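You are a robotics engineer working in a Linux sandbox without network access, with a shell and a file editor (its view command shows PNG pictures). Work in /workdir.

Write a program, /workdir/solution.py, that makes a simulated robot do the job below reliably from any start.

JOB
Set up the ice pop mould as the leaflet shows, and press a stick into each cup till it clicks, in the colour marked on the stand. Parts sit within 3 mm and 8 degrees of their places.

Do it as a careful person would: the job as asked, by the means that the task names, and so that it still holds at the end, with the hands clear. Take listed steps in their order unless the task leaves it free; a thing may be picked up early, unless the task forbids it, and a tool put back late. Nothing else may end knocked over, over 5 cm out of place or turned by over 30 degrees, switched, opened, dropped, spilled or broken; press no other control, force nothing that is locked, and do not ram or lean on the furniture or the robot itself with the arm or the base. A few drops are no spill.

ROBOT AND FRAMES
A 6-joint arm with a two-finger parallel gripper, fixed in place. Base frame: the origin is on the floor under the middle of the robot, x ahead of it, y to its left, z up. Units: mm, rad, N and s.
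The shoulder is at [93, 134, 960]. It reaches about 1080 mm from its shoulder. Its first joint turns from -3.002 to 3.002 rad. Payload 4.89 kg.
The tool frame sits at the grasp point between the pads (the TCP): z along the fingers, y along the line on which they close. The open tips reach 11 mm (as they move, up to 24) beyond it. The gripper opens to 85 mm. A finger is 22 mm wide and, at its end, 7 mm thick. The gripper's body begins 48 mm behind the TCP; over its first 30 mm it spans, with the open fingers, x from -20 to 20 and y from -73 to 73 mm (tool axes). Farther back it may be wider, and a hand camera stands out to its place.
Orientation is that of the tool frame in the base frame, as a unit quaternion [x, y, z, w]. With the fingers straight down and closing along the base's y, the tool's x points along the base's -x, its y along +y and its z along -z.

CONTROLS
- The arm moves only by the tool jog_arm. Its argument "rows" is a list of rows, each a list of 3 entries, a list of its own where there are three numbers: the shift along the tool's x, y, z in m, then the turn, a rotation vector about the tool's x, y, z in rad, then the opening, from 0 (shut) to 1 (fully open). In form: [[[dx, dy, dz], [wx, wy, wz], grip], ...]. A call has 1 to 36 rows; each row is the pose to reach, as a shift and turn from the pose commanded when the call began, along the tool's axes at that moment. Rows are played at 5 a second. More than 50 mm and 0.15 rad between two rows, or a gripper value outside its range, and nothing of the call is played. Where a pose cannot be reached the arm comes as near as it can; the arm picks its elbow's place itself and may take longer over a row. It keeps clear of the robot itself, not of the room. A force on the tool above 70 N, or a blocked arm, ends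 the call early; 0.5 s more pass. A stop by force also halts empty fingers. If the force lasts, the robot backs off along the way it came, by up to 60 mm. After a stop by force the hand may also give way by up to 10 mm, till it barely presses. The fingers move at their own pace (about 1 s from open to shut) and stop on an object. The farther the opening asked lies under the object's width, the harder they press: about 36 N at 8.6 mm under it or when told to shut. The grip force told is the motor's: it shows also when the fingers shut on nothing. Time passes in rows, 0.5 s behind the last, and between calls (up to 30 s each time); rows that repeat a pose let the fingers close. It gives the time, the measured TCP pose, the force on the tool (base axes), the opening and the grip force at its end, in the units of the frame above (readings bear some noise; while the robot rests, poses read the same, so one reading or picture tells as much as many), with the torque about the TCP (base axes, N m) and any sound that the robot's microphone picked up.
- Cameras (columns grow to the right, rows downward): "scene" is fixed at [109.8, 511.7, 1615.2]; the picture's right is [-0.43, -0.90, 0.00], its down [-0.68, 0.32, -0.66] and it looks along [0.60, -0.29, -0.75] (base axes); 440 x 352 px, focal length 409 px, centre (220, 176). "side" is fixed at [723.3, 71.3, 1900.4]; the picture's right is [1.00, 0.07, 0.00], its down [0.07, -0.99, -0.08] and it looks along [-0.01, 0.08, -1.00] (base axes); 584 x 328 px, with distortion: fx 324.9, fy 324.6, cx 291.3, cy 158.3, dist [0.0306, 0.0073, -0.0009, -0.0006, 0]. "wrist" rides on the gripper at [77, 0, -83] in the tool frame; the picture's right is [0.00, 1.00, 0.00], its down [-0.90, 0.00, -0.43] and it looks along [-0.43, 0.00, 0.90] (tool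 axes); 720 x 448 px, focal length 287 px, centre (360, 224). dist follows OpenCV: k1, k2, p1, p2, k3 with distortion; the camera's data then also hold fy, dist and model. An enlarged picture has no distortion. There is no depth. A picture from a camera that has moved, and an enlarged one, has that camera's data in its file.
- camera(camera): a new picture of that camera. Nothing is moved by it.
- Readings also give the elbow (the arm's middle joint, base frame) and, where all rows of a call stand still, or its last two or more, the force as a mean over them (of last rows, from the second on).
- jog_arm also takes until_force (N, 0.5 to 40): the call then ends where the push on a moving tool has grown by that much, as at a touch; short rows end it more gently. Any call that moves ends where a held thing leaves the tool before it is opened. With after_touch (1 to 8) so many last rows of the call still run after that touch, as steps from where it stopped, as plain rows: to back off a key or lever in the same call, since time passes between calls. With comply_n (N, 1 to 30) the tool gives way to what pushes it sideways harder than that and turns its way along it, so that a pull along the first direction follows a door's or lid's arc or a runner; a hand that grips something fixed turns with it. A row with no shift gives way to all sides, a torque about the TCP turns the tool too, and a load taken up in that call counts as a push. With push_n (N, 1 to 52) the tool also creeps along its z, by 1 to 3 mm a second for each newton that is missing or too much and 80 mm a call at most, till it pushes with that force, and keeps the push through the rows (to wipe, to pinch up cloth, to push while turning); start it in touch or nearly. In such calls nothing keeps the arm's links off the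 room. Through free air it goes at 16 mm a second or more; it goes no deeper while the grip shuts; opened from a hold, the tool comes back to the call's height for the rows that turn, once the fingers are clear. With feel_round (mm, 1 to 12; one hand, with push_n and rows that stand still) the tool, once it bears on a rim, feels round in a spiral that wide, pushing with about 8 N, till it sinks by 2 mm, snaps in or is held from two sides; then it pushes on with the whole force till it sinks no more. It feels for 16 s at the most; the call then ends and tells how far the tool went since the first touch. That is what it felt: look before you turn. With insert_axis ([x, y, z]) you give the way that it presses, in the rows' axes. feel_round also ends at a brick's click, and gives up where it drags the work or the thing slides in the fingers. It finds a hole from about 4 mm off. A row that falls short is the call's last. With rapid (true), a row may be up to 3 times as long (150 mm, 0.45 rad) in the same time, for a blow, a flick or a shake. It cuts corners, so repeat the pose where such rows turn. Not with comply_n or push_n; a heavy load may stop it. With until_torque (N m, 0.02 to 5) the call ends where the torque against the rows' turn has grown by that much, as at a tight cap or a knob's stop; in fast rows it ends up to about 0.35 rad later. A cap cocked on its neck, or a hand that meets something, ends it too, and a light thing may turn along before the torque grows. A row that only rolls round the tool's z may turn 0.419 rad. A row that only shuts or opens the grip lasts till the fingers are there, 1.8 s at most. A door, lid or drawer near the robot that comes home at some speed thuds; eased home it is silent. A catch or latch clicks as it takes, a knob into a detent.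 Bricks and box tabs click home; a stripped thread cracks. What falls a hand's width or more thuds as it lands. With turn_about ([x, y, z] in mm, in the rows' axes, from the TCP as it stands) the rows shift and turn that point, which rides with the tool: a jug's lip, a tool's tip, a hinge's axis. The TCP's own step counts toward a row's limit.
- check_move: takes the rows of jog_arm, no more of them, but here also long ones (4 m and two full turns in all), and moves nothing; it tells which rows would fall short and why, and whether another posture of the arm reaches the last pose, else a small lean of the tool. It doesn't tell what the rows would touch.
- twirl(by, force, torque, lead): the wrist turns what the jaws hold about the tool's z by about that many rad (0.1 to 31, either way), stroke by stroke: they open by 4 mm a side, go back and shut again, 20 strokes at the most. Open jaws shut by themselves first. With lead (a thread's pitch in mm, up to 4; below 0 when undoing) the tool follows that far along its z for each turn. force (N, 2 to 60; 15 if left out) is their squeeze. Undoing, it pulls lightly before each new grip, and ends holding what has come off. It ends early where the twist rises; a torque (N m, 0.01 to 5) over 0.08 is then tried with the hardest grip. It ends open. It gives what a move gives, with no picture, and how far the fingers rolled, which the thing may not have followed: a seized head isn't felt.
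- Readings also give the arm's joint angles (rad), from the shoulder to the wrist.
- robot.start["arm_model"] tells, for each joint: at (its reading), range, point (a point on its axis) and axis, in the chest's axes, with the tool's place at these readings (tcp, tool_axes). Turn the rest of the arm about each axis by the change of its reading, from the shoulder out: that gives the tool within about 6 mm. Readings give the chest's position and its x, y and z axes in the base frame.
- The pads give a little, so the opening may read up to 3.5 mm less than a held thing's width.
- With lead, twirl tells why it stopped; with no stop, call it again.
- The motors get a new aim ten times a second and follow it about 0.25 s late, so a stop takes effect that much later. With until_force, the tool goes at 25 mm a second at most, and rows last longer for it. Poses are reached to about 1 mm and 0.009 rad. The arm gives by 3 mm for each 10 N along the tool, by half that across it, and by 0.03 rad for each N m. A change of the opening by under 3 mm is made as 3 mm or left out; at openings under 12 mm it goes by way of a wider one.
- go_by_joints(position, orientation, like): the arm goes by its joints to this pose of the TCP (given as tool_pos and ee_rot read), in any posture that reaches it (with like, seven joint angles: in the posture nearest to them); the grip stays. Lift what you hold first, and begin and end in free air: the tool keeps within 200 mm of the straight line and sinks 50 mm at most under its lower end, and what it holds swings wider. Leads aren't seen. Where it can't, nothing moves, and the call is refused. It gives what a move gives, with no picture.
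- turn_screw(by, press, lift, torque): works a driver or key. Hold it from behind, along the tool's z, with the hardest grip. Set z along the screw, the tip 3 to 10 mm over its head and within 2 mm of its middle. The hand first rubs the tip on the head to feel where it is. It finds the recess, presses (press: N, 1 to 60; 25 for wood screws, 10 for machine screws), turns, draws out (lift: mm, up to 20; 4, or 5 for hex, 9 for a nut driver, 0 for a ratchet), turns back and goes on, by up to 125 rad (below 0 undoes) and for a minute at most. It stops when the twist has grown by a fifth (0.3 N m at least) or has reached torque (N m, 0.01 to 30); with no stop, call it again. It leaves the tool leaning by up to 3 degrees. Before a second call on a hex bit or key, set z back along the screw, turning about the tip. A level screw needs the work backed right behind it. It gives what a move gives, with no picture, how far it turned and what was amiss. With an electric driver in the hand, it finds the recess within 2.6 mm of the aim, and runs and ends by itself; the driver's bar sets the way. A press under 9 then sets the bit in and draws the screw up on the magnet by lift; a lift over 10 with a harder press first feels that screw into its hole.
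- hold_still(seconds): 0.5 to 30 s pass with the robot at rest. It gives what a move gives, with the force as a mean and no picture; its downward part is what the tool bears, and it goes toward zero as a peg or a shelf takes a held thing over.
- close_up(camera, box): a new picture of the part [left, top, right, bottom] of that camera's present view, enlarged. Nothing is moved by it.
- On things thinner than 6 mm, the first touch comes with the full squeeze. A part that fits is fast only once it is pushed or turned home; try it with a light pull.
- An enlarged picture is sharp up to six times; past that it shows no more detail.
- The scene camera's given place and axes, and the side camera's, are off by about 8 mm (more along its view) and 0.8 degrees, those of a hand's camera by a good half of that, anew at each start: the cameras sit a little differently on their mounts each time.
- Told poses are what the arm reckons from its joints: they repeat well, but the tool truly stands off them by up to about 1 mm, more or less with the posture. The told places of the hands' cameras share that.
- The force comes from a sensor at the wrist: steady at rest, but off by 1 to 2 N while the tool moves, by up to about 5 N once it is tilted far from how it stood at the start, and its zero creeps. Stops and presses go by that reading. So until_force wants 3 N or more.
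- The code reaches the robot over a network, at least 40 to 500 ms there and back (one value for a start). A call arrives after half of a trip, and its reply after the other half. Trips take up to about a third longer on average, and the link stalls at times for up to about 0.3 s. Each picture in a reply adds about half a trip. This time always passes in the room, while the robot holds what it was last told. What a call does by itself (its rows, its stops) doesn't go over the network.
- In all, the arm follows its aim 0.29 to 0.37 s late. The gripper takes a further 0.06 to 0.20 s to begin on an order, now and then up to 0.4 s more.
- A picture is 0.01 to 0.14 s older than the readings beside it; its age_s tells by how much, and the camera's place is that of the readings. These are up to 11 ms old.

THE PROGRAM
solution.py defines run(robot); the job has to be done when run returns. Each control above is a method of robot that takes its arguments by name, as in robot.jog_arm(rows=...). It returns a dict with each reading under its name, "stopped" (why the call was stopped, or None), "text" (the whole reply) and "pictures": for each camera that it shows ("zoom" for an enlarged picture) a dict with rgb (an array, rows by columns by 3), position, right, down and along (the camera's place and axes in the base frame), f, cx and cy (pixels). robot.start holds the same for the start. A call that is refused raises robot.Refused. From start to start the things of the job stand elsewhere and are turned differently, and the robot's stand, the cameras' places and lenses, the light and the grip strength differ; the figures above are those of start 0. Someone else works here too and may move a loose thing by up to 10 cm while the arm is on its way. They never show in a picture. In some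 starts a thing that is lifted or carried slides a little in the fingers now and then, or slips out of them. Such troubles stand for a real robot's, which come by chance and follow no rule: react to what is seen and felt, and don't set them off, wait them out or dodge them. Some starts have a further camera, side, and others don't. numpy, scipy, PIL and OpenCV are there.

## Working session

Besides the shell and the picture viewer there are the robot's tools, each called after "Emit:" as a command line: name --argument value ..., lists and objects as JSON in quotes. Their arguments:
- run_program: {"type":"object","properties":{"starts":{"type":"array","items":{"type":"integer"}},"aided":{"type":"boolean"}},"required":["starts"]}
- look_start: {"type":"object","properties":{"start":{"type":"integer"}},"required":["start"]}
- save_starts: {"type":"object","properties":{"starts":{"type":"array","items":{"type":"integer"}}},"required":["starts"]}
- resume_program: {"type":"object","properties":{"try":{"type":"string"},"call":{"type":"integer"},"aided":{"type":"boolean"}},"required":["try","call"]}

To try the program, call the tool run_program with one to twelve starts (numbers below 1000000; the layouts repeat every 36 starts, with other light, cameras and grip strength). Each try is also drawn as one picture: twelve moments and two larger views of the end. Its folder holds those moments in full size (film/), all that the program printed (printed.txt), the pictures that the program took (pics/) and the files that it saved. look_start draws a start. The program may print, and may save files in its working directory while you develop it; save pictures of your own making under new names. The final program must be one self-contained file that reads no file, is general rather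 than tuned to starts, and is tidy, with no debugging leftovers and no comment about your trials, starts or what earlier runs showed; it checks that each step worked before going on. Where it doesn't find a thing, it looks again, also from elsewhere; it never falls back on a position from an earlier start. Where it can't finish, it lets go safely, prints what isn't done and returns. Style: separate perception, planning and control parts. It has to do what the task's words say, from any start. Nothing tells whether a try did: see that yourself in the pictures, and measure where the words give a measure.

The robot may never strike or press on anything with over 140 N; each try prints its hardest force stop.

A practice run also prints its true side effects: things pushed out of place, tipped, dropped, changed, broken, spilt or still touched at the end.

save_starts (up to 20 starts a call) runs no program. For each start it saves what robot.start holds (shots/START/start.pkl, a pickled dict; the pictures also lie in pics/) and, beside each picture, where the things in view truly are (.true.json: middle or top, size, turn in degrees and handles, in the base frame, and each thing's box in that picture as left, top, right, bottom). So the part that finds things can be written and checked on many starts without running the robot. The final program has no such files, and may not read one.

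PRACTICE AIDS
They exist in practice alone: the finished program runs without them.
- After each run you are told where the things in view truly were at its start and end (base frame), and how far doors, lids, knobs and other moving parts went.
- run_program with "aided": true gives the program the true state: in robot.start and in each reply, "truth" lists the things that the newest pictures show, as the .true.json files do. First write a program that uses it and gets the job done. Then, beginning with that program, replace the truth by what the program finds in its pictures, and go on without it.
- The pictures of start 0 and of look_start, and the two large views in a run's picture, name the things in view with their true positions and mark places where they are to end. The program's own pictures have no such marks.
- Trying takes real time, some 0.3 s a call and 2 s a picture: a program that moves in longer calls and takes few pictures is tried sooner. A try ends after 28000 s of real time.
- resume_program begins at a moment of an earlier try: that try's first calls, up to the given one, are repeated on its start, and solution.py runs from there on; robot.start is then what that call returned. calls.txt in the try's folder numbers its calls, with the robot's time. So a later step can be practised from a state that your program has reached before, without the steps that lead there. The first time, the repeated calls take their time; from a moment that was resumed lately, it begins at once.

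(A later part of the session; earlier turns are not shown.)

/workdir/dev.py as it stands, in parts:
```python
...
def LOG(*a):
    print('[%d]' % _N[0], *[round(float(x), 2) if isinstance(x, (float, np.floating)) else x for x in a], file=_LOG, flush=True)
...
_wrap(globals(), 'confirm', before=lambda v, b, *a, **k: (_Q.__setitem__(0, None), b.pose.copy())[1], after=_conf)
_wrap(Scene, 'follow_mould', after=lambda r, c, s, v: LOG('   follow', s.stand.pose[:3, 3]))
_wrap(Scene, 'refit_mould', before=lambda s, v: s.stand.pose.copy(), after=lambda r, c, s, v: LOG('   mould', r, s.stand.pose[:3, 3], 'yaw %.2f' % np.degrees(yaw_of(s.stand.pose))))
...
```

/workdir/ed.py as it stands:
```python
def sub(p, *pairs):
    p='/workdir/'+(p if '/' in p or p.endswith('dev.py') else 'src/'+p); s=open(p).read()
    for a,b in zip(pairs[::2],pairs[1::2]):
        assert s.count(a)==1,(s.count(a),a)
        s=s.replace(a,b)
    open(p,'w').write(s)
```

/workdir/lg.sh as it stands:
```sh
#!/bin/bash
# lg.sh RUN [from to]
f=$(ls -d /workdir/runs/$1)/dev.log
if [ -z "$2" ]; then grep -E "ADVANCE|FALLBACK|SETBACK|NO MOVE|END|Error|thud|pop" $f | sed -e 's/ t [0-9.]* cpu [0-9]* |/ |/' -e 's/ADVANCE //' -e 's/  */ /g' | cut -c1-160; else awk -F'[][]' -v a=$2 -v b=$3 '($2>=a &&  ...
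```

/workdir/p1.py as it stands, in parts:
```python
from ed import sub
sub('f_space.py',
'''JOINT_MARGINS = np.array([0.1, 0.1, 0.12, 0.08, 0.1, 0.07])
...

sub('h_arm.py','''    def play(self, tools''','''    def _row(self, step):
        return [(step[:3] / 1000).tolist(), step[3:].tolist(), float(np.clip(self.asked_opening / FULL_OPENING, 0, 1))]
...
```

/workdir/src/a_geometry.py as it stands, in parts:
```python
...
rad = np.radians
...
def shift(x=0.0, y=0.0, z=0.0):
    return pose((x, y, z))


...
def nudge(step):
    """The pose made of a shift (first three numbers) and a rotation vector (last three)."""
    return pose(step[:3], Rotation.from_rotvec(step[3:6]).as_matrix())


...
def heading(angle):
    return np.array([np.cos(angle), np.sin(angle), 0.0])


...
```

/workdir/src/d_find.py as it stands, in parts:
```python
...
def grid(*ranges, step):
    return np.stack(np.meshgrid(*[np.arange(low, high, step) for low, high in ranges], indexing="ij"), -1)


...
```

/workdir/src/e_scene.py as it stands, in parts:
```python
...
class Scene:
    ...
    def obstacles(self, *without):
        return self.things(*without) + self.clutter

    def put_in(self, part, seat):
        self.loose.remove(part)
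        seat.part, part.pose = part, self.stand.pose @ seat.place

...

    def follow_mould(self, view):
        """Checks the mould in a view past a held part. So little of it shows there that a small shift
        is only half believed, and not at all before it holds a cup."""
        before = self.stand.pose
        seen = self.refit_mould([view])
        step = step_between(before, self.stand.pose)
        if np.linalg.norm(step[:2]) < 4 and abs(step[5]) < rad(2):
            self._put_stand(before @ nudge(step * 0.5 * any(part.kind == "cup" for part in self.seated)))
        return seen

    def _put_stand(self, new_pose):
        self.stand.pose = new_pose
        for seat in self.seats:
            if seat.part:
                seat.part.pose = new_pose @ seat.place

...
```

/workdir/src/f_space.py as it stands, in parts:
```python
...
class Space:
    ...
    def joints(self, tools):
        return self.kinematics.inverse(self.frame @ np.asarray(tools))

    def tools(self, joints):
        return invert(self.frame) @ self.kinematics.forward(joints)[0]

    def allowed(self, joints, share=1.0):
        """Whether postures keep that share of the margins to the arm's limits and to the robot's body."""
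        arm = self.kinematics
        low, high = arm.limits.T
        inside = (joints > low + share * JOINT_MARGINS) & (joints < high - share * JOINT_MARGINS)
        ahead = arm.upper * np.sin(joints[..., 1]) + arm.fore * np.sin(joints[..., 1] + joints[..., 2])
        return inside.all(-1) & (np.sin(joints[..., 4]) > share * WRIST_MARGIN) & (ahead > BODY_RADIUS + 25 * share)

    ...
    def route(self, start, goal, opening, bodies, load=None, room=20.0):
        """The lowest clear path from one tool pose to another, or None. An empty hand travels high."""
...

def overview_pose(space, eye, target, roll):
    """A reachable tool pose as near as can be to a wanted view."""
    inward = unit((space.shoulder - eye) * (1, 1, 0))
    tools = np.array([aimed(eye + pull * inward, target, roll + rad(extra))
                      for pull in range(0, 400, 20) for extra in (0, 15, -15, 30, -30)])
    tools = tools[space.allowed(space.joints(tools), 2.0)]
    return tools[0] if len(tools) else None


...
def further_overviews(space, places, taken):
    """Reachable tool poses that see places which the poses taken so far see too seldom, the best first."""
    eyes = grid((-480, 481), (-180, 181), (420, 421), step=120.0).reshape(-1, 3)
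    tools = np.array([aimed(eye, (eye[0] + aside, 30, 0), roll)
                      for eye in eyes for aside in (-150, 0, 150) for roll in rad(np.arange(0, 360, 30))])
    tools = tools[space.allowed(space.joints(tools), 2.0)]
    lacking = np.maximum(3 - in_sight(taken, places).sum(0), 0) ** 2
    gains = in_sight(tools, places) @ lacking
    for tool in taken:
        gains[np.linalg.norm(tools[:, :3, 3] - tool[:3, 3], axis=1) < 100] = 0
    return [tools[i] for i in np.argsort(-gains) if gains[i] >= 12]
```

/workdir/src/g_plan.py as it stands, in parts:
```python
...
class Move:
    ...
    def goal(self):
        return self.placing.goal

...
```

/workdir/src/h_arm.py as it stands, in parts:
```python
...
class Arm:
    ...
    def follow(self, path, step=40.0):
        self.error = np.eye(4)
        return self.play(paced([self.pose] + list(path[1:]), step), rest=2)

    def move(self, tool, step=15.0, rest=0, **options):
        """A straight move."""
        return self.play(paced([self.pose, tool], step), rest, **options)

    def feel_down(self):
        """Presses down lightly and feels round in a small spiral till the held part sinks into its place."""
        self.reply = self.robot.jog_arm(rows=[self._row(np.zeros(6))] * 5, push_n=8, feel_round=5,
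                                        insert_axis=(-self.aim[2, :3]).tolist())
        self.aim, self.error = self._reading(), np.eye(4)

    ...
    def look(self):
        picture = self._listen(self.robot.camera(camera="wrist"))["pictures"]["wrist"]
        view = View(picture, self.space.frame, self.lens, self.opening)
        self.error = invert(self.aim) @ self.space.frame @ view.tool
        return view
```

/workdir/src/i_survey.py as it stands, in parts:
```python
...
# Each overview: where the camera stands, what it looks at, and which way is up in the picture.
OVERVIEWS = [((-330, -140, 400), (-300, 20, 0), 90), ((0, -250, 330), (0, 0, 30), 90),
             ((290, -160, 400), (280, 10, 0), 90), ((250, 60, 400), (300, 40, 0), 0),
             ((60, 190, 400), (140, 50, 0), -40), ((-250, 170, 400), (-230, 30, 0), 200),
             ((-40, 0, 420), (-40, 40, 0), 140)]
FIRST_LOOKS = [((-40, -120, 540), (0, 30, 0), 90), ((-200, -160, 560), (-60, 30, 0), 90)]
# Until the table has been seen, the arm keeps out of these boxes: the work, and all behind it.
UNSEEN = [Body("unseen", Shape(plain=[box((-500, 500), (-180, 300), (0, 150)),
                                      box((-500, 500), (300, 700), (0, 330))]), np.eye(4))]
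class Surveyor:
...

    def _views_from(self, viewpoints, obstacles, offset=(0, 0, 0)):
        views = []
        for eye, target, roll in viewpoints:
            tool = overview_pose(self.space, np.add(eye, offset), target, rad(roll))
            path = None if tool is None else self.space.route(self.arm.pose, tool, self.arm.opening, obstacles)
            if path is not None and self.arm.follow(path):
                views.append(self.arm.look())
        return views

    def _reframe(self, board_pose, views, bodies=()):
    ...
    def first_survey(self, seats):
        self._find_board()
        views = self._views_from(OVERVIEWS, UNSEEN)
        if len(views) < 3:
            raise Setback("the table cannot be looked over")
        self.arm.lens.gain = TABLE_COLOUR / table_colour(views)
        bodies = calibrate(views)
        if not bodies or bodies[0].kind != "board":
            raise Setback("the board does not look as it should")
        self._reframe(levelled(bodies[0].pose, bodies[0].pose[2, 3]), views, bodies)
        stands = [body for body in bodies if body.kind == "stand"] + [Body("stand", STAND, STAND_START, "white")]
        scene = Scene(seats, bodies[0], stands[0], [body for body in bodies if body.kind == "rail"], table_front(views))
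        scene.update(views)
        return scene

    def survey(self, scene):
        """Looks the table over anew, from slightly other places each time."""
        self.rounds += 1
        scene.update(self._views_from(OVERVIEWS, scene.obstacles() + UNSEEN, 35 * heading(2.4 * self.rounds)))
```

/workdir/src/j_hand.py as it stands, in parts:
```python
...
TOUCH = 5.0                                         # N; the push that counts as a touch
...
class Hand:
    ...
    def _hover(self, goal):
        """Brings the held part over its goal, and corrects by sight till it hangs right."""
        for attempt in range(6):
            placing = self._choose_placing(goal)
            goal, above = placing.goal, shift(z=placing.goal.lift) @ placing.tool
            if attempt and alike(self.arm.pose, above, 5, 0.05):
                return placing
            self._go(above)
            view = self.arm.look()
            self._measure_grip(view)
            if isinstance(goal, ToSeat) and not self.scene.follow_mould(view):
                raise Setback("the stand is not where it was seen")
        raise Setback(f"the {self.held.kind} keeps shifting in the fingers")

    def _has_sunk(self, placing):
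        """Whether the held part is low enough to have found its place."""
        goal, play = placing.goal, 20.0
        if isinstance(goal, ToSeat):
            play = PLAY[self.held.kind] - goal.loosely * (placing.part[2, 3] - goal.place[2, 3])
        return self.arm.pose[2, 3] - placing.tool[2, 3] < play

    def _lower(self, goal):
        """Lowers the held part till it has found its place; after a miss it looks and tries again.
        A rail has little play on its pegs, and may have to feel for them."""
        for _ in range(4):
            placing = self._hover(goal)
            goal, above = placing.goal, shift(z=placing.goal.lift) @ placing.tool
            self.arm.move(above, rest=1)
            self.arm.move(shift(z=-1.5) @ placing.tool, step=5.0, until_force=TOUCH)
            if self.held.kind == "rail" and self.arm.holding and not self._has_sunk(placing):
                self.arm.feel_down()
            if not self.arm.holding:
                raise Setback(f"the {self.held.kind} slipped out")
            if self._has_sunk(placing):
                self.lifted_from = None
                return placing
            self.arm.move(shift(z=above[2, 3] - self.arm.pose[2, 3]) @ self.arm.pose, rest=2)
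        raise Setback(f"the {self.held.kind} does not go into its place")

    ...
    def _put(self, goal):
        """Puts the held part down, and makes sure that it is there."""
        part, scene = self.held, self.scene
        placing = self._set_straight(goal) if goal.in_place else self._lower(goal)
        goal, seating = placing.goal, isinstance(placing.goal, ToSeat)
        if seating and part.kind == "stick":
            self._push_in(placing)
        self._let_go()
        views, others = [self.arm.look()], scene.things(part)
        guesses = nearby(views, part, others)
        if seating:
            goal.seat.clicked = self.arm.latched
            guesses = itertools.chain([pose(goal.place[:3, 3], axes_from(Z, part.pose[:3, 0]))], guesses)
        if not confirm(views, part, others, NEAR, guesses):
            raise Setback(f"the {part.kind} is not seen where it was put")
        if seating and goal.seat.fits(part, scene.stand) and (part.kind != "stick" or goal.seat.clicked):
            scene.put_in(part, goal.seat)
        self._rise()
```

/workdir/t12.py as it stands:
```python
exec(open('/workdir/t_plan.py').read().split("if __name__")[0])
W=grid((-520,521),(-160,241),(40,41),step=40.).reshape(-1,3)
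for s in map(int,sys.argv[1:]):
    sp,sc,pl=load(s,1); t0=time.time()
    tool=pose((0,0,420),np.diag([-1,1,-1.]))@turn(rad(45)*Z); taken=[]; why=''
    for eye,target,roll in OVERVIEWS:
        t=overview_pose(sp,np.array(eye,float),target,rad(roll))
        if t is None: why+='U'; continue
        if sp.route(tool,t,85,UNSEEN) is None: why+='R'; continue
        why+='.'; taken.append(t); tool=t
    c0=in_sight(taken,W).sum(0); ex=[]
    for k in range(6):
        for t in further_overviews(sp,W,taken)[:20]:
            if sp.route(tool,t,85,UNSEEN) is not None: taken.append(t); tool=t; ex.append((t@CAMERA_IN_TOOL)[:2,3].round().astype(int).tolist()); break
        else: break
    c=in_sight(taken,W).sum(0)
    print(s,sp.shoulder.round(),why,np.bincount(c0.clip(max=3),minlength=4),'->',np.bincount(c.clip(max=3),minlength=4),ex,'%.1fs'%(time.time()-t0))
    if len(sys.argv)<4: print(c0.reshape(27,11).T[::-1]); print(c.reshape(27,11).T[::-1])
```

```bash
cd /workdir && ./lg.sh 023_start5 325 366; ./lg.sh 023_start5 397 447 | grep -v "jog 3"; ./lg.sh 023_start4
```

```text
[325] ADVANCE front left stick cpu 138 | stick red [380.5 30.7 19.6] yaw -93.5 tilt 105.2 head 40 -> ToParking cost 1.1+0.7 w 17/40 slant 120 lean 15/13
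[326] jog 3 {} [105.7 31.7 189.6] F [-3.2 0.4 -1.5] op 39.7 ff 0.0 
[329] confirm True stick red [379.7 29. 18.1] yaw -98.5 tilt 104.4 head 41 moved [ 2. -0.2 -1.3 -0.3 -0.9 3.1] edges 0.87/157 share 0.99/1.00
[331] jog 6 { 5.0} [395.9 43.9 28.1] F [ 0.4 -0.3 0.1] op 39.7 ff 0.1 
[332] jog 3 {} [397.4 43.6 28.3] F [ 0.1 -0.2 0.3] op 11.9 ff 44.8 
[333] jog 7 { 10.0} [397. 43.4 67.8] F [ 0.2 -0.4 -0.4] op 11.9 ff 44.8 
[334] confirm True stick red [379.2 27.9 57.9] yaw -139.1 tilt 105.2 head 41 moved [ 0.3 -0.6 -1. -0.1 0.7 -0.2] edges 0.82/36 share 0.96/0.40
[336] jog 2 {} [-411.3 -34.6 69.1] F [-0.7 -0. -0.1] op 11.9 ff 44.4 
[337] confirm True stick red [-400.5 -13.6 60. ] yaw 62.1 tilt 107.2 head -120 moved [ 0.2 -0.3 -0.1 -0.1 0.2 -0.4] edges 0.85/36 share 0.98/0.38
[337] hover: tool [-411.1 -35.2 29.1] part [-399.9 -14.5 19.5] lean 13 grip [-25. 0.9 4. ] slant 120.0 off [ 0.4 -0.8 0.5 0.5 0.2 0.3]
[339] jog 11 { 5.0} [-410.9 -35.7 27.6] F [-0.8 0.3 -0.1] op 11.9 ff 44.9 
[340] jog 3 {} [-410.9 -35.7 27.6] F [-0.8 0.4 0.4] op 20.9 ff 0.1 
[341] jog 8 { 10.0} [-406.1 -25.7 76.1] F [-0.8 0.6 -0.2] op 20.9 ff 0.0 
[342] confirm True stick red [-400. -15.7 18.6] yaw 64.0 tilt 107.0 head -120 moved [-0.8 0.6 0.9 0.1 -0. -1.2] edges 0.90/98 share 0.99/0.86
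[343] ADVANCE front left stick cpu 142 | stick red [-400. -15.7 18.6] yaw 64.0 tilt 107.0 head -120 -> ToSeat loosely cost 3.4+2.8 w 12/40 slant 75 lean 32/75
[344] jog 3 {} [-406.5 -25.7 190.6] F [-0.8 0.2 0.1] op 39.7 ff 0.0 
[346] confirm True stick red [-398.5 -16.1 17.3] yaw 54.8 tilt 105.6 head -120 moved [ 1.3 1.5 -0. -0. -1.4 2.6] edges 0.92/156 share 0.99/1.00
[348] jog 6 { 5.0} [-421.9 -57.2 57.5] F [ 0.6 -0.4 0.4] op 40.0 ff 0.3 stopped in row 3: force
[349] SETBACK the fingers met something on the way to a stick
[362] mould True [-0.6 -2.1 9.8] yaw 1.59
[362] SURVEY 5 views; marks ['red', 'yellow', 'green'] seated 10 loose 3 board [ 0. -0.] yaw -0.0
[362] ADVANCE front left stick cpu 151 | stick red [-401.4 -17.1 14.3] yaw 68.5 tilt 104.3 head -121 -> ToSeat loosely cost 4.0+2.4 w 13/40 slant 67 lean 37/68
[363] jog 3 {} [-10.6 -49.3 318. ] F [-1.1 0.1 -0.8] op 39.7 ff 0.1 
[365] confirm False stick red [-401.4 -17.1 14.3] yaw 68.5 tilt 104.3 head -121 moved [0. 0. 0. 0. 0. 0.] edges 0.02/41 share 1.00/4.06
[365] SETBACK a stick is not where it was seen
[397] ADVANCE front left stick cpu 167 | stick red [-400.8 -16.9 15.5] yaw -46.6 tilt 106.7 head -122 -> ToParking stem cost 2.4+0.8 w 9/24 slant 120 lean 13/13
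[400] confirm True stick red [-400.2 -16.1 16.8] yaw -119.5 tilt 106.9 head -120 moved [ 0.7 0.6 -1.3 1.6 0.5 46.6] edges 0.93/153 share 0.99/1.00
[402] jog 6 { 5.0} [-385.8 8.1 39.6] F [-1.2 0.4 0.3] op 23.5 ff 0.0 
[404] jog 7 { 10.0} [-385.8 7.8 79.4] F [-1.1 0.1 -0.4] op 2.9 ff 40.4 
[405] confirm True stick red [-401. -16. 57.7] yaw -120.4 tilt 105.5 head -120 moved [ 0.9 0.8 0. -0.1 1.3 -0.1] edges 0.94/101 share 0.99/0.81
[407] confirm True stick red [-400.4 25.4 60.5] yaw -119.0 tilt 107.1 head -120 moved [ 0.4 0. -0. 0. 0.2 -0.1] edges 0.92/101 share 0.99/0.81
[407] hover: tool [-385.4 48.9 41.9] part [-400. 25.3 19.5] lean 12 grip [22.6 0.9 27.5] slant 118.7 off [-0.3 -0.4 0.9 0.3 0.1 0.2]
[409] jog 11 { 5.0} [-385.3 48.8 40.8] F [-0.8 0.4 0.6] op 2.9 ff 39.4 
[411] jog 8 { 10.0} [-380.6 58.1 88.9] F [-1. 0.3 -0.4] op 11.9 ff 0.1 
[412] confirm True stick red [-399.5 25.7 17.6] yaw -120.2 tilt 106.7 head -120 moved [-0.6 -0.2 -0.4 0.5 0.3 0.1] edges 0.91/153 share 0.99/1.00
[413] ADVANCE front left stick cpu 171 | stick red [-399.5 25.7 17.6] yaw -120.2 tilt 106.7 head -120 -> ToParking cost 1.6+0.6 w 17/40 slant 97 lean 17/10
[416] confirm True stick red [-398.8 25.2 18.1] yaw -119.3 tilt 106.5 head -120 moved [ 0.5 -0.9 -0. -0.1 0.2 -0.3] edges 0.90/161 share 0.99/1.00
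[418] jog 6 { 5.0} [-404.9 2.7 32.8] F [-0.6 -0.1 -0.5] op 40.0 ff 0.1 
[420] jog 7 { 10.0} [-404.8 2.4 73.4] F [-0.6 -0. -1.2] op 11.9 ff 45.2 
[421] confirm True stick red [-397.5 24.9 59.6] yaw -76.5 tilt 105.1 head -120 moved [ 1.7 -0.8 -1.2 -0.3 1.2 1. ] edges 0.93/146 share 0.99/0.86
[423] confirm True stick red [ -0.1 225.2 60.1] yaw -151.6 tilt 107.3 head -150 moved [ 0.3 -0. -0.2 0.2 -0.3 0.7] edges 0.95/146 share 0.96/0.86
[423] hover: tool [-20.7 213.3 33.2] part [ 0.1 225.2 19.7] lean 11 grip [21.1 0.8 17.6] slant 96.4 off [ 0.2 0.3 0.3 0.5 -0.3 0.1]
[425] jog 11 { 5.0} [-20.8 213.6 33.4] F [0.2 0.1 0.5] op 11.9 ff 44.8 stopped in row 11: force
[427] jog 8 { 10.0} [-28.1 207.8 82.3] F [-0.1 -0.4 -0.3] op 20.9 ff 0.2 
[428] confirm True stick red [ -0.9 225.8 19.5] yaw -147.3 tilt 106.9 head -149 moved [-0.4 1. 0.7 0.6 0.1 -0.8] edges 0.94/134 share 0.99/1.00
[429] ADVANCE front left stick cpu 173 | stick red [ -0.9 225.8 19.5] yaw -147.3 tilt 106.9 head -149 -> ToSeat loosely cost 7.7+2.9 w 17/24 slant 75 lean 35/75
[432] confirm True stick red [ 0.2 227.4 19.1] yaw -146.2 tilt 107.1 head -150 moved [-0.8 0.9 -1.6 -0.3 -0.2 -0.3] edges 0.84/135 share 0.94/0.95
[434] jog 6 { 5.0} [-28.8 217. 31.3] F [ 0.3 -0.4 0.7] op 23.5 ff 0.2 
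[436] jog 7 { 10.0} [-29.3 216.9 71.5] F [ 0.6 -0.1 0.3] op 11.9 ff 44.6 
[437] confirm True stick red [ 0.6 229.2 58.7] yaw 164.1 tilt 104.6 head -150 moved [-0. 0.6 -1.7 0.2 2.1 -0.1] edges 0.94/53 share 0.80/0.57
[439] confirm True stick red [-55.8 -36.9 186.1] yaw -88.7 tilt 0.3 head 16 moved [ 0.5 0.2 0.5 -0.4 -0.1 -0.3] edges 0.92/54 share 0.84/0.60
[439] mould True [ 0.8 -2. 8.4] yaw 1.83
[439] follow [ 0.1 -1.8 8.8]
[439] hover: tool [-55. -56.6 141.3] part [-54.9 -35.6 113.8] lean 73 grip [-20.4 0.8 28. ] slant 73.2 off [-0. 1. 1.2 0.3 0.1 -0.4]
[441] jog 17 { 5.0} [-55.3 -56. 165.9] F [-1.6 -0.5 -2. ] op 11.9 ff 44.9 stopped in row 13: force
[442] jog 7 { 18.0} [-54.4 -56. 144.2] F [-1.6 -0.1 5.4] op 11.9 ff 44.7 
[445] jog 8 { 10.0} [ -52.8 -103. 158.8] F [-1.8 0.3 -1.2] op 20.9 ff 0.1 
[446] confirm True stick red [-55.1 -36.2 118.3] yaw -87.3 tilt 1.0 head -101 moved [ 0.5 -0.2 2.3 0.2 0.9 1. ] edges 0.85/77 share 0.99/0.74
[447] ADVANCE front left stick cpu 176 | stick red [-55.1 -36.2 118.3] yaw -87.3 tilt 1.0 head -101 -> ToSeat in place cost 0.0+1.2 w 12/26 slant 0 lean 1/0
[15] back rail | rail blue [-225.4 101.6 26.2] yaw -0.0 tilt 0.5 head 93 -> ToSeat cost 0.7+0.4 w 44/58 slant 0 lean 0/0
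[32] front rail | rail blue [225.1 101.6 26.1] yaw -0.0 tilt 0.1 head 94 -> ToSeat cost 3.5+2.7 w 44/58 slant 4 lean 4/0
[48] back left cup | cup white [-155.8 -4.8 9.3] yaw -20.5 tilt 0.4 head 140 -> ToSeat cost 0.4+2.0 w 39/54 slant 0 lean 0/0
[64] back middle cup | cup white [-258.4 44.4 9.2] yaw 68.2 tilt 0.1 head 89 -> ToSeat cost 0.4+2.0 w 39/54 slant 0 lean 0/0
[80] back right cup | cup white [ -85. -129. 0.5] yaw 142.5 tilt 0.3 head 124 -> ToSeat cost 0.4+2.0 w 39/54 slant 0 lean 0/0
[96] front left cup | cup white [-369.3 -117.8 1. ] yaw 25.9 tilt 0.5 head 52 -> ToSeat cost 0.4+2.0 w 39/54 slant 0 lean 0/0
[112] front middle cup | cup white [-284.1 -123.8 0.4] yaw -29.1 tilt 0.2 head 123 -> ToSeat cost 0.4+2.0 w 39/54 slant 0 lean 0/0
[128] front right cup | cup white [-395.2 26.3 0.3] yaw -86.5 tilt 5.1 head 54 -> ToSeat cost 0.4+2.0 w 39/54 slant 0 lean 5/0
[157] back left stick | stick red [240. 25.3 76.4] yaw 1.4 tilt 0.9 head -54 -> ToSeat cost 0.3+0.5 w 12/26 slant 0 lean 1/0
[175] back middle stick | stick yellow [ 78.5 -119.6 20.3] yaw -148.4 tilt 106.3 head 34 -> ToParking cost 1.8+0.8 w 17/40 slant 120 lean 19/13
[192] back middle stick | stick yellow [-398.9 -15.1 18.7] yaw 60.5 tilt 106.1 head -121 -> ToSeat cost 3.0+2.2 w 12/40 slant 52 lean 54/53
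[210] back right stick | stick green [382.8 32.1 19.1] yaw -69.0 tilt 106.9 head -58 -> ToSeat loosely cost 3.9+2.4 w 13/40 slant 68 lean 39/67
[227] back right stick | stick green [ 57.1 32.6 105.6] yaw -89.5 tilt 1.1 head 117 -> ToSeat in place cost 0.3+0.6 w 12/26 slant 0 lean 1/0
[238] front left stick | stick red [ 432.5 -100.6 18.7] yaw 128.0 tilt 110.3 head -146 -> ToSeat loosely cost 5.0+2.0 w 24/40 slant 60 lean 50/60
[256] front left stick | stick red [-53.7 -31.4 105.4] yaw -25.8 tilt 1.4 head -95 -> ToSeat in place cost 0.3+0.5 w 12/26 slant 0 lean 1/0
[259] SETBACK the stick lies otherwise than it seemed
[259] front left stick | stick red [-55. -31.6 105.9] yaw 107.8 tilt 2.0 head -67 -> ToSeat in place cost 0.3+0.6 w 12/26 slant 0 lean 2/0
[270] front middle stick | stick yellow [158.8 -98.7 19.7] yaw -24.7 tilt 105.9 head 163 -> ToParking stem cost 2.8+0.5 w 8/24 slant 105 lean 29/2
[286] front middle stick | stick yellow [-399.5 -14.7 18.1] yaw 57.9 tilt 107.1 head -120 -> ToSeat cost 3.4+2.0 w 12/40 slant 52 lean 55/52
[305] front middle stick | stick yellow [ 1.4 -30.9 108.1] yaw 178.9 tilt 1.4 head -172 -> ToSeat in place cost 0.3+0.5 w 12/26 slant 0 lean 1/0
[316] front right stick | stick green [ 267.9 -130. 18.3] yaw 175.2 tilt 107.3 head -179 -> ToSeat cost 4.5+5.0 w 13/40 slant 75 lean 32/75
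[346] END cpu 121
```

```bash
cd /workdir && python3 - <<'E'
from ed import sub
sub('e_scene.py', '''    def follow_mould(self, view):
        """Checks the mould in a view past a held part. So little of it shows there that a small shift
        is only half believed, and not at all before it holds a cup."""
''', '''    def follow_mould(self, view, trust=0.5):
        """Checks the mould in one view. Of a shift that is small, only the trusted share is believed."""
''', '''        if np.linalg.norm(step[:2]) < 4 and abs(step[5]) < rad(2):
            self._put_stand(before @ nudge(step * 0.5 * any(part.kind == "cup" for part in self.seated)))
''', '''        if np.linalg.norm(step[:2]) < 2.6 and abs(step[5]) < rad(0.7):
            self._put_stand(before @ nudge(step * trust))
''')
sub('j_hand.py', '''            if isinstance(goal, ToSeat) and not self.scene.follow_mould(view):
''', '''            trust = 0.0 if self.held.kind == "rail" else 0.5    # a rail hides most of the stand
            if isinstance(goal, ToSeat) and not self.scene.follow_mould(view, trust):
''', '''            if self.held.kind == "rail" and self.arm.holding and not self._has_sunk(placing):
                self.arm.feel_down()
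''', '''            if self.held.kind == "rail":
                self._feel_for_pegs(placing)
''', '''    def _lower(self, goal):
        """Lowers the held part till it has found its place; after a miss it looks and tries again.
        A rail has little play on its pegs, and may have to feel for them."""
''', '''    def _feel_for_pegs(self, placing):
        """A rail has little play on its pegs. If it rests on them, it is pressed a little, and then moved about."""
        if self.arm.holding and not self._has_sunk(placing):
            self.arm.move(shift(z=-1.5) @ placing.tool, step=2.0, until_force=2 * TOUCH)
        if self.arm.holding and not self._has_sunk(placing):
            self.arm.feel_down()

    def _lower(self, goal):
        """Lowers the held part till it has found its place; after a miss it looks and tries again."""
''', '''            scene.put_in(part, goal.seat)
''', '''            scene.put_in(part, goal.seat)
            scene.follow_mould(views[0])
''')
sub('h_arm.py', 'push_n=8, feel_round=5,', 'push_n=8, feel_round=4,')
sub('i_survey.py', '''OVERVIEWS = [((-330, -140, 400), (-300, 20, 0), 90), ((0, -250, 330), (0, 0, 30), 90),
             ((290, -160, 400), (280, 10, 0), 90), ((250, 60, 400), (300, 40, 0), 0),
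             ((60, 190, 400), (140, 50, 0), -40), ((-250, 170, 400), (-230, 30, 0), 200),
             ((-40, 0, 420), (-40, 40, 0), 140)]
''', '''OVERVIEWS = [((0, -250, 330), (0, 0, 30), 90), ((290, -160, 400), (280, 10, 0), 90),
             ((250, 60, 400), (300, 40, 0), 0), ((60, 190, 400), (140, 50, 0), -40),
             ((-250, 170, 400), (-230, 30, 0), 200), ((-40, 0, 420), (-40, 40, 0), 140)]
FURTHER_OVERVIEWS = 4       # chosen to show the places that these leave out
WATCHED = grid((-520, 521), (-160, 241), (40, 41), step=40.0).reshape(-1, 3)
''', '''    def _views_from(self, viewpoints, obstacles, offset=(0, 0, 0)):
        views = []
        for eye, target, roll in viewpoints:
            tool = overview_pose(self.space, np.add(eye, offset), target, rad(roll))
            path = None if tool is None else self.space.route(self.arm.pose, tool, self.arm.opening, obstacles)
            if path is not None and self.arm.follow(path):
                views.append(self.arm.look())
        return views
''', '''    def _view_from(self, tools, obstacles):
        """A list with the view from the first of these tool poses that the arm gets to, or an empty one."""
        for tool in tools[:20]:
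            path = self.space.route(self.arm.pose, tool, self.arm.opening, obstacles)
            if path is not None:
                return [self.arm.look()] if self.arm.follow(path) else []
        return []

    def _views_from(self, viewpoints, obstacles, offset):
        return [view for eye, target, roll in viewpoints for view in
                self._view_from(overview_poses(self.space, np.add(eye, offset), target, rad(roll)), obstacles)]

    def _overviews(self, obstacles, offset):
        views = self._views_from(OVERVIEWS, obstacles, offset)
        for _ in range(FURTHER_OVERVIEWS if views else 0):
            views += self._view_from(further_overviews(self.space, WATCHED, [view.tool for view in views]), obstacles)
        return views
''', 'views = self._views_from(OVERVIEWS, UNSEEN)', 'views = self._overviews(UNSEEN, (0, 0, 0))',
'self._views_from(OVERVIEWS, scene.obstacles() + UNSEEN, 35 * heading(2.4 * self.rounds))', 'self._overviews(scene.obstacles() + UNSEEN, 35 * heading(2.4 * self.rounds))')
sub('f_space.py', '''def overview_pose(space, eye, target, roll):
    """A reachable tool pose as near as can be to a wanted view."""''', '''def overview_poses(space, eye, target, roll):
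    """Reachable tool poses near a wanted view, the nearest first."""''', '''    tools = tools[space.allowed(space.joints(tools), 2.0)]
    return tools[0] if len(tools) else None
''', '''    return tools[space.allowed(space.joints(tools), 2.0)]
''', "    return [tools[i] for i in np.argsort(-gains) if gains[i] >= 12]", "    return tools[np.argsort(-gains)[:np.count_nonzero(gains)]]")
sub('dev.py', "after=lambda r, c, s, v: LOG('   follow'", "after=lambda r, c, s, *v: LOG('   follow'")
E
sed -i 's/t=overview_pose(sp,np.array(eye,float),target,rad(roll))/t=(list(overview_poses(sp,np.array(eye,float),target,rad(roll)))+[None])[0]/; s/for k in range(6)/for k in range(4)/' t12.py
OMP_NUM_THREADS=1 python3 t12.py 5 0; python3 build.py dev
```

```text
5 [-317. -546.  220.] ...... [ 48  64  43 142] -> [  0   4  61 232] [[-240, -180], [-240, -60], [240, -60], [360, -180]] 0.6s
[[0 0 0 1 1 1 1 1 1 0 0 1 2 2 2 3 3 3 4 4 4 2 1 1 1 0 0]
 [0 0 0 1 1 1 1 1 1 1 1 2 2 2 3 3 3 3 4 4 4 2 2 1 1 0 0]
 [0 0 0 1 1 1 1 1 1 2 3 3 3 3 4 4 4 4 5 5 4 3 3 3 2 1 1]
 [0 0 0 1 1 1 1 1 2 4 4 3 3 3 4 4 4 4 5 4 4 3 3 3 3 1 1]
 [0 0 0 0 1 1 1 2 3 4 4 3 3 4 4 4 4 4 4 4 4 3 3 3 3 1 1]
 [0 0 0 0 1 1 2 2 3 4 4 4 3 4 4 4 4 3 4 4 4 3 3 3 3 1 1]
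 [0 0 0 0 1 2 2 3 3 3 4 4 3 4 4 4 3 3 4 4 4 3 2 2 2 1 1]
 [0 0 0 0 2 2 3 3 3 3 4 4 4 4 4 3 3 3 4 4 3 2 2 2 2 1 1]
 [0 0 0 0 1 3 3 3 3 3 4 4 5 4 3 3 3 3 3 3 3 2 2 2 2 1 1]
 [0 0 0 0 1 2 3 3 3 3 4 4 5 5 3 3 2 2 3 3 3 2 2 2 2 1 1]
 [0 0 0 0 1 2 2 3 3 3 3 3 4 2 1 1 1 1 2 2 2 1 1 1 1 0 0]]
[[1 2 2 3 3 3 3 3 3 2 2 2 3 2 2 3 3 3 4 5 5 4 3 3 3 2 2]
 [1 2 2 3 3 3 3 3 3 3 3 3 2 2 3 3 3 3 4 5 6 4 4 3 3 2 2]
 [2 2 2 3 3 3 3 3 3 4 4 4 3 3 4 4 4 4 6 7 6 5 5 5 4 3 3]
 [2 2 2 3 3 3 3 3 4 6 5 3 3 3 4 4 4 5 6 6 6 5 5 5 5 3 3]
 [2 2 2 2 3 3 3 4 5 5 4 3 3 4 4 4 5 5 5 6 6 5 5 5 5 3 3]
 [2 2 2 2 3 3 4 4 4 5 4 4 3 4 5 5 5 4 5 6 6 5 5 5 5 3 3]
 [2 2 2 2 3 4 4 5 4 3 4 4 3 5 5 5 4 4 5 6 6 5 4 4 4 3 3]
 [2 2 2 2 4 4 5 4 3 3 4 4 5 5 5 4 4 4 5 6 5 4 4 4 4 3 3]
 [2 2 2 2 3 5 5 4 3 3 4 4 5 5 4 4 4 4 4 5 5 4 4 4 4 3 2]
 [2 2 2 2 3 4 4 3 3 3 4 4 5 6 4 4 3 3 4 5 5 4 4 4 3 2 2]
 [2 2 2 2 3 4 2 3 3 3 3 3 4 2 2 2 2 2 3 4 4 3 2 2 2 1 1]]
0 [-317. -647.  220.] ...... [ 40  46  62 149] -> [  0   2  56 239] [[-240, -180], [240, -60], [-240, 60], [240, -180]] 0.6s
[[0 0 0 0 0 1 2 2 2 2 2 2 2 2 3 3 3 3 4 4 4 3 1 1 1 0 0]
 [0 0 0 0 1 2 2 2 2 2 2 3 2 2 3 3 3 3 4 4 4 3 2 1 1 0 0]
 [0 0 0 1 1 2 2 2 2 2 4 3 3 3 4 4 4 4 5 5 4 3 3 3 2 1 1]
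 [0 0 1 1 1 2 2 2 2 4 4 3 3 3 4 4 4 4 5 4 4 3 3 3 3 1 1]
 [0 0 1 1 2 2 2 2 3 4 4 3 3 3 4 4 4 4 4 4 4 3 3 3 3 1 1]
 [0 0 0 1 2 2 2 2 3 4 4 3 3 4 4 4 4 3 4 4 4 3 3 3 2 1 1]
 [0 0 0 1 2 2 2 3 3 3 4 3 3 4 4 4 3 3 4 4 4 3 3 3 2 1 1]
 [0 0 0 1 2 2 3 3 3 3 4 3 3 4 4 3 3 3 4 4 4 3 3 2 2 1 1]
 [0 0 0 1 2 3 3 3 3 3 4 3 3 4 3 3 3 3 4 4 4 3 3 2 2 1 1]
 [0 0 0 1 2 3 3 3 3 3 4 3 4 4 3 3 3 3 4 4 4 3 2 2 2 1 1]
 [0 0 0 1 2 2 2 2 2 2 2 1 2 1 1 1 1 1 2 2 2 1 1 1 1 0 0]]
[[2 2 2 2 2 3 4 4 3 3 3 3 3 3 3 3 3 3 4 6 6 5 3 3 3 2 2]
 [2 2 2 2 3 4 4 4 3 3 3 4 3 3 3 3 3 3 5 6 6 5 4 3 3 2 2]
 [2 2 2 3 3 4 4 4 3 3 5 4 4 4 4 4 5 5 6 7 6 5 5 5 4 3 3]
 [2 2 3 3 3 4 4 4 3 5 5 4 4 4 5 5 5 5 6 6 6 5 5 5 5 3 3]
 [2 2 3 3 4 4 4 4 4 5 5 4 4 5 6 5 5 5 5 6 6 5 5 5 5 3 3]
 [2 2 2 3 4 4 4 4 4 5 5 4 5 5 5 5 5 4 5 6 6 5 5 5 4 3 3]
 [2 2 2 3 4 4 4 5 4 4 5 4 4 5 5 5 4 4 5 6 6 5 5 5 4 3 3]
 [2 2 2 3 4 4 5 5 4 5 5 4 4 5 5 4 4 4 5 6 6 5 5 4 4 3 2]
 [2 2 2 3 4 5 5 5 4 4 5 4 4 5 4 4 4 4 5 6 6 5 5 4 3 2 2]
 [2 2 2 3 4 5 4 4 3 4 5 4 5 5 4 4 4 4 5 6 6 5 3 3 3 2 2]
 [2 2 2 3 4 3 3 3 2 2 2 2 3 2 2 2 2 2 3 4 3 2 2 2 2 1 1]]
2311 lines
```

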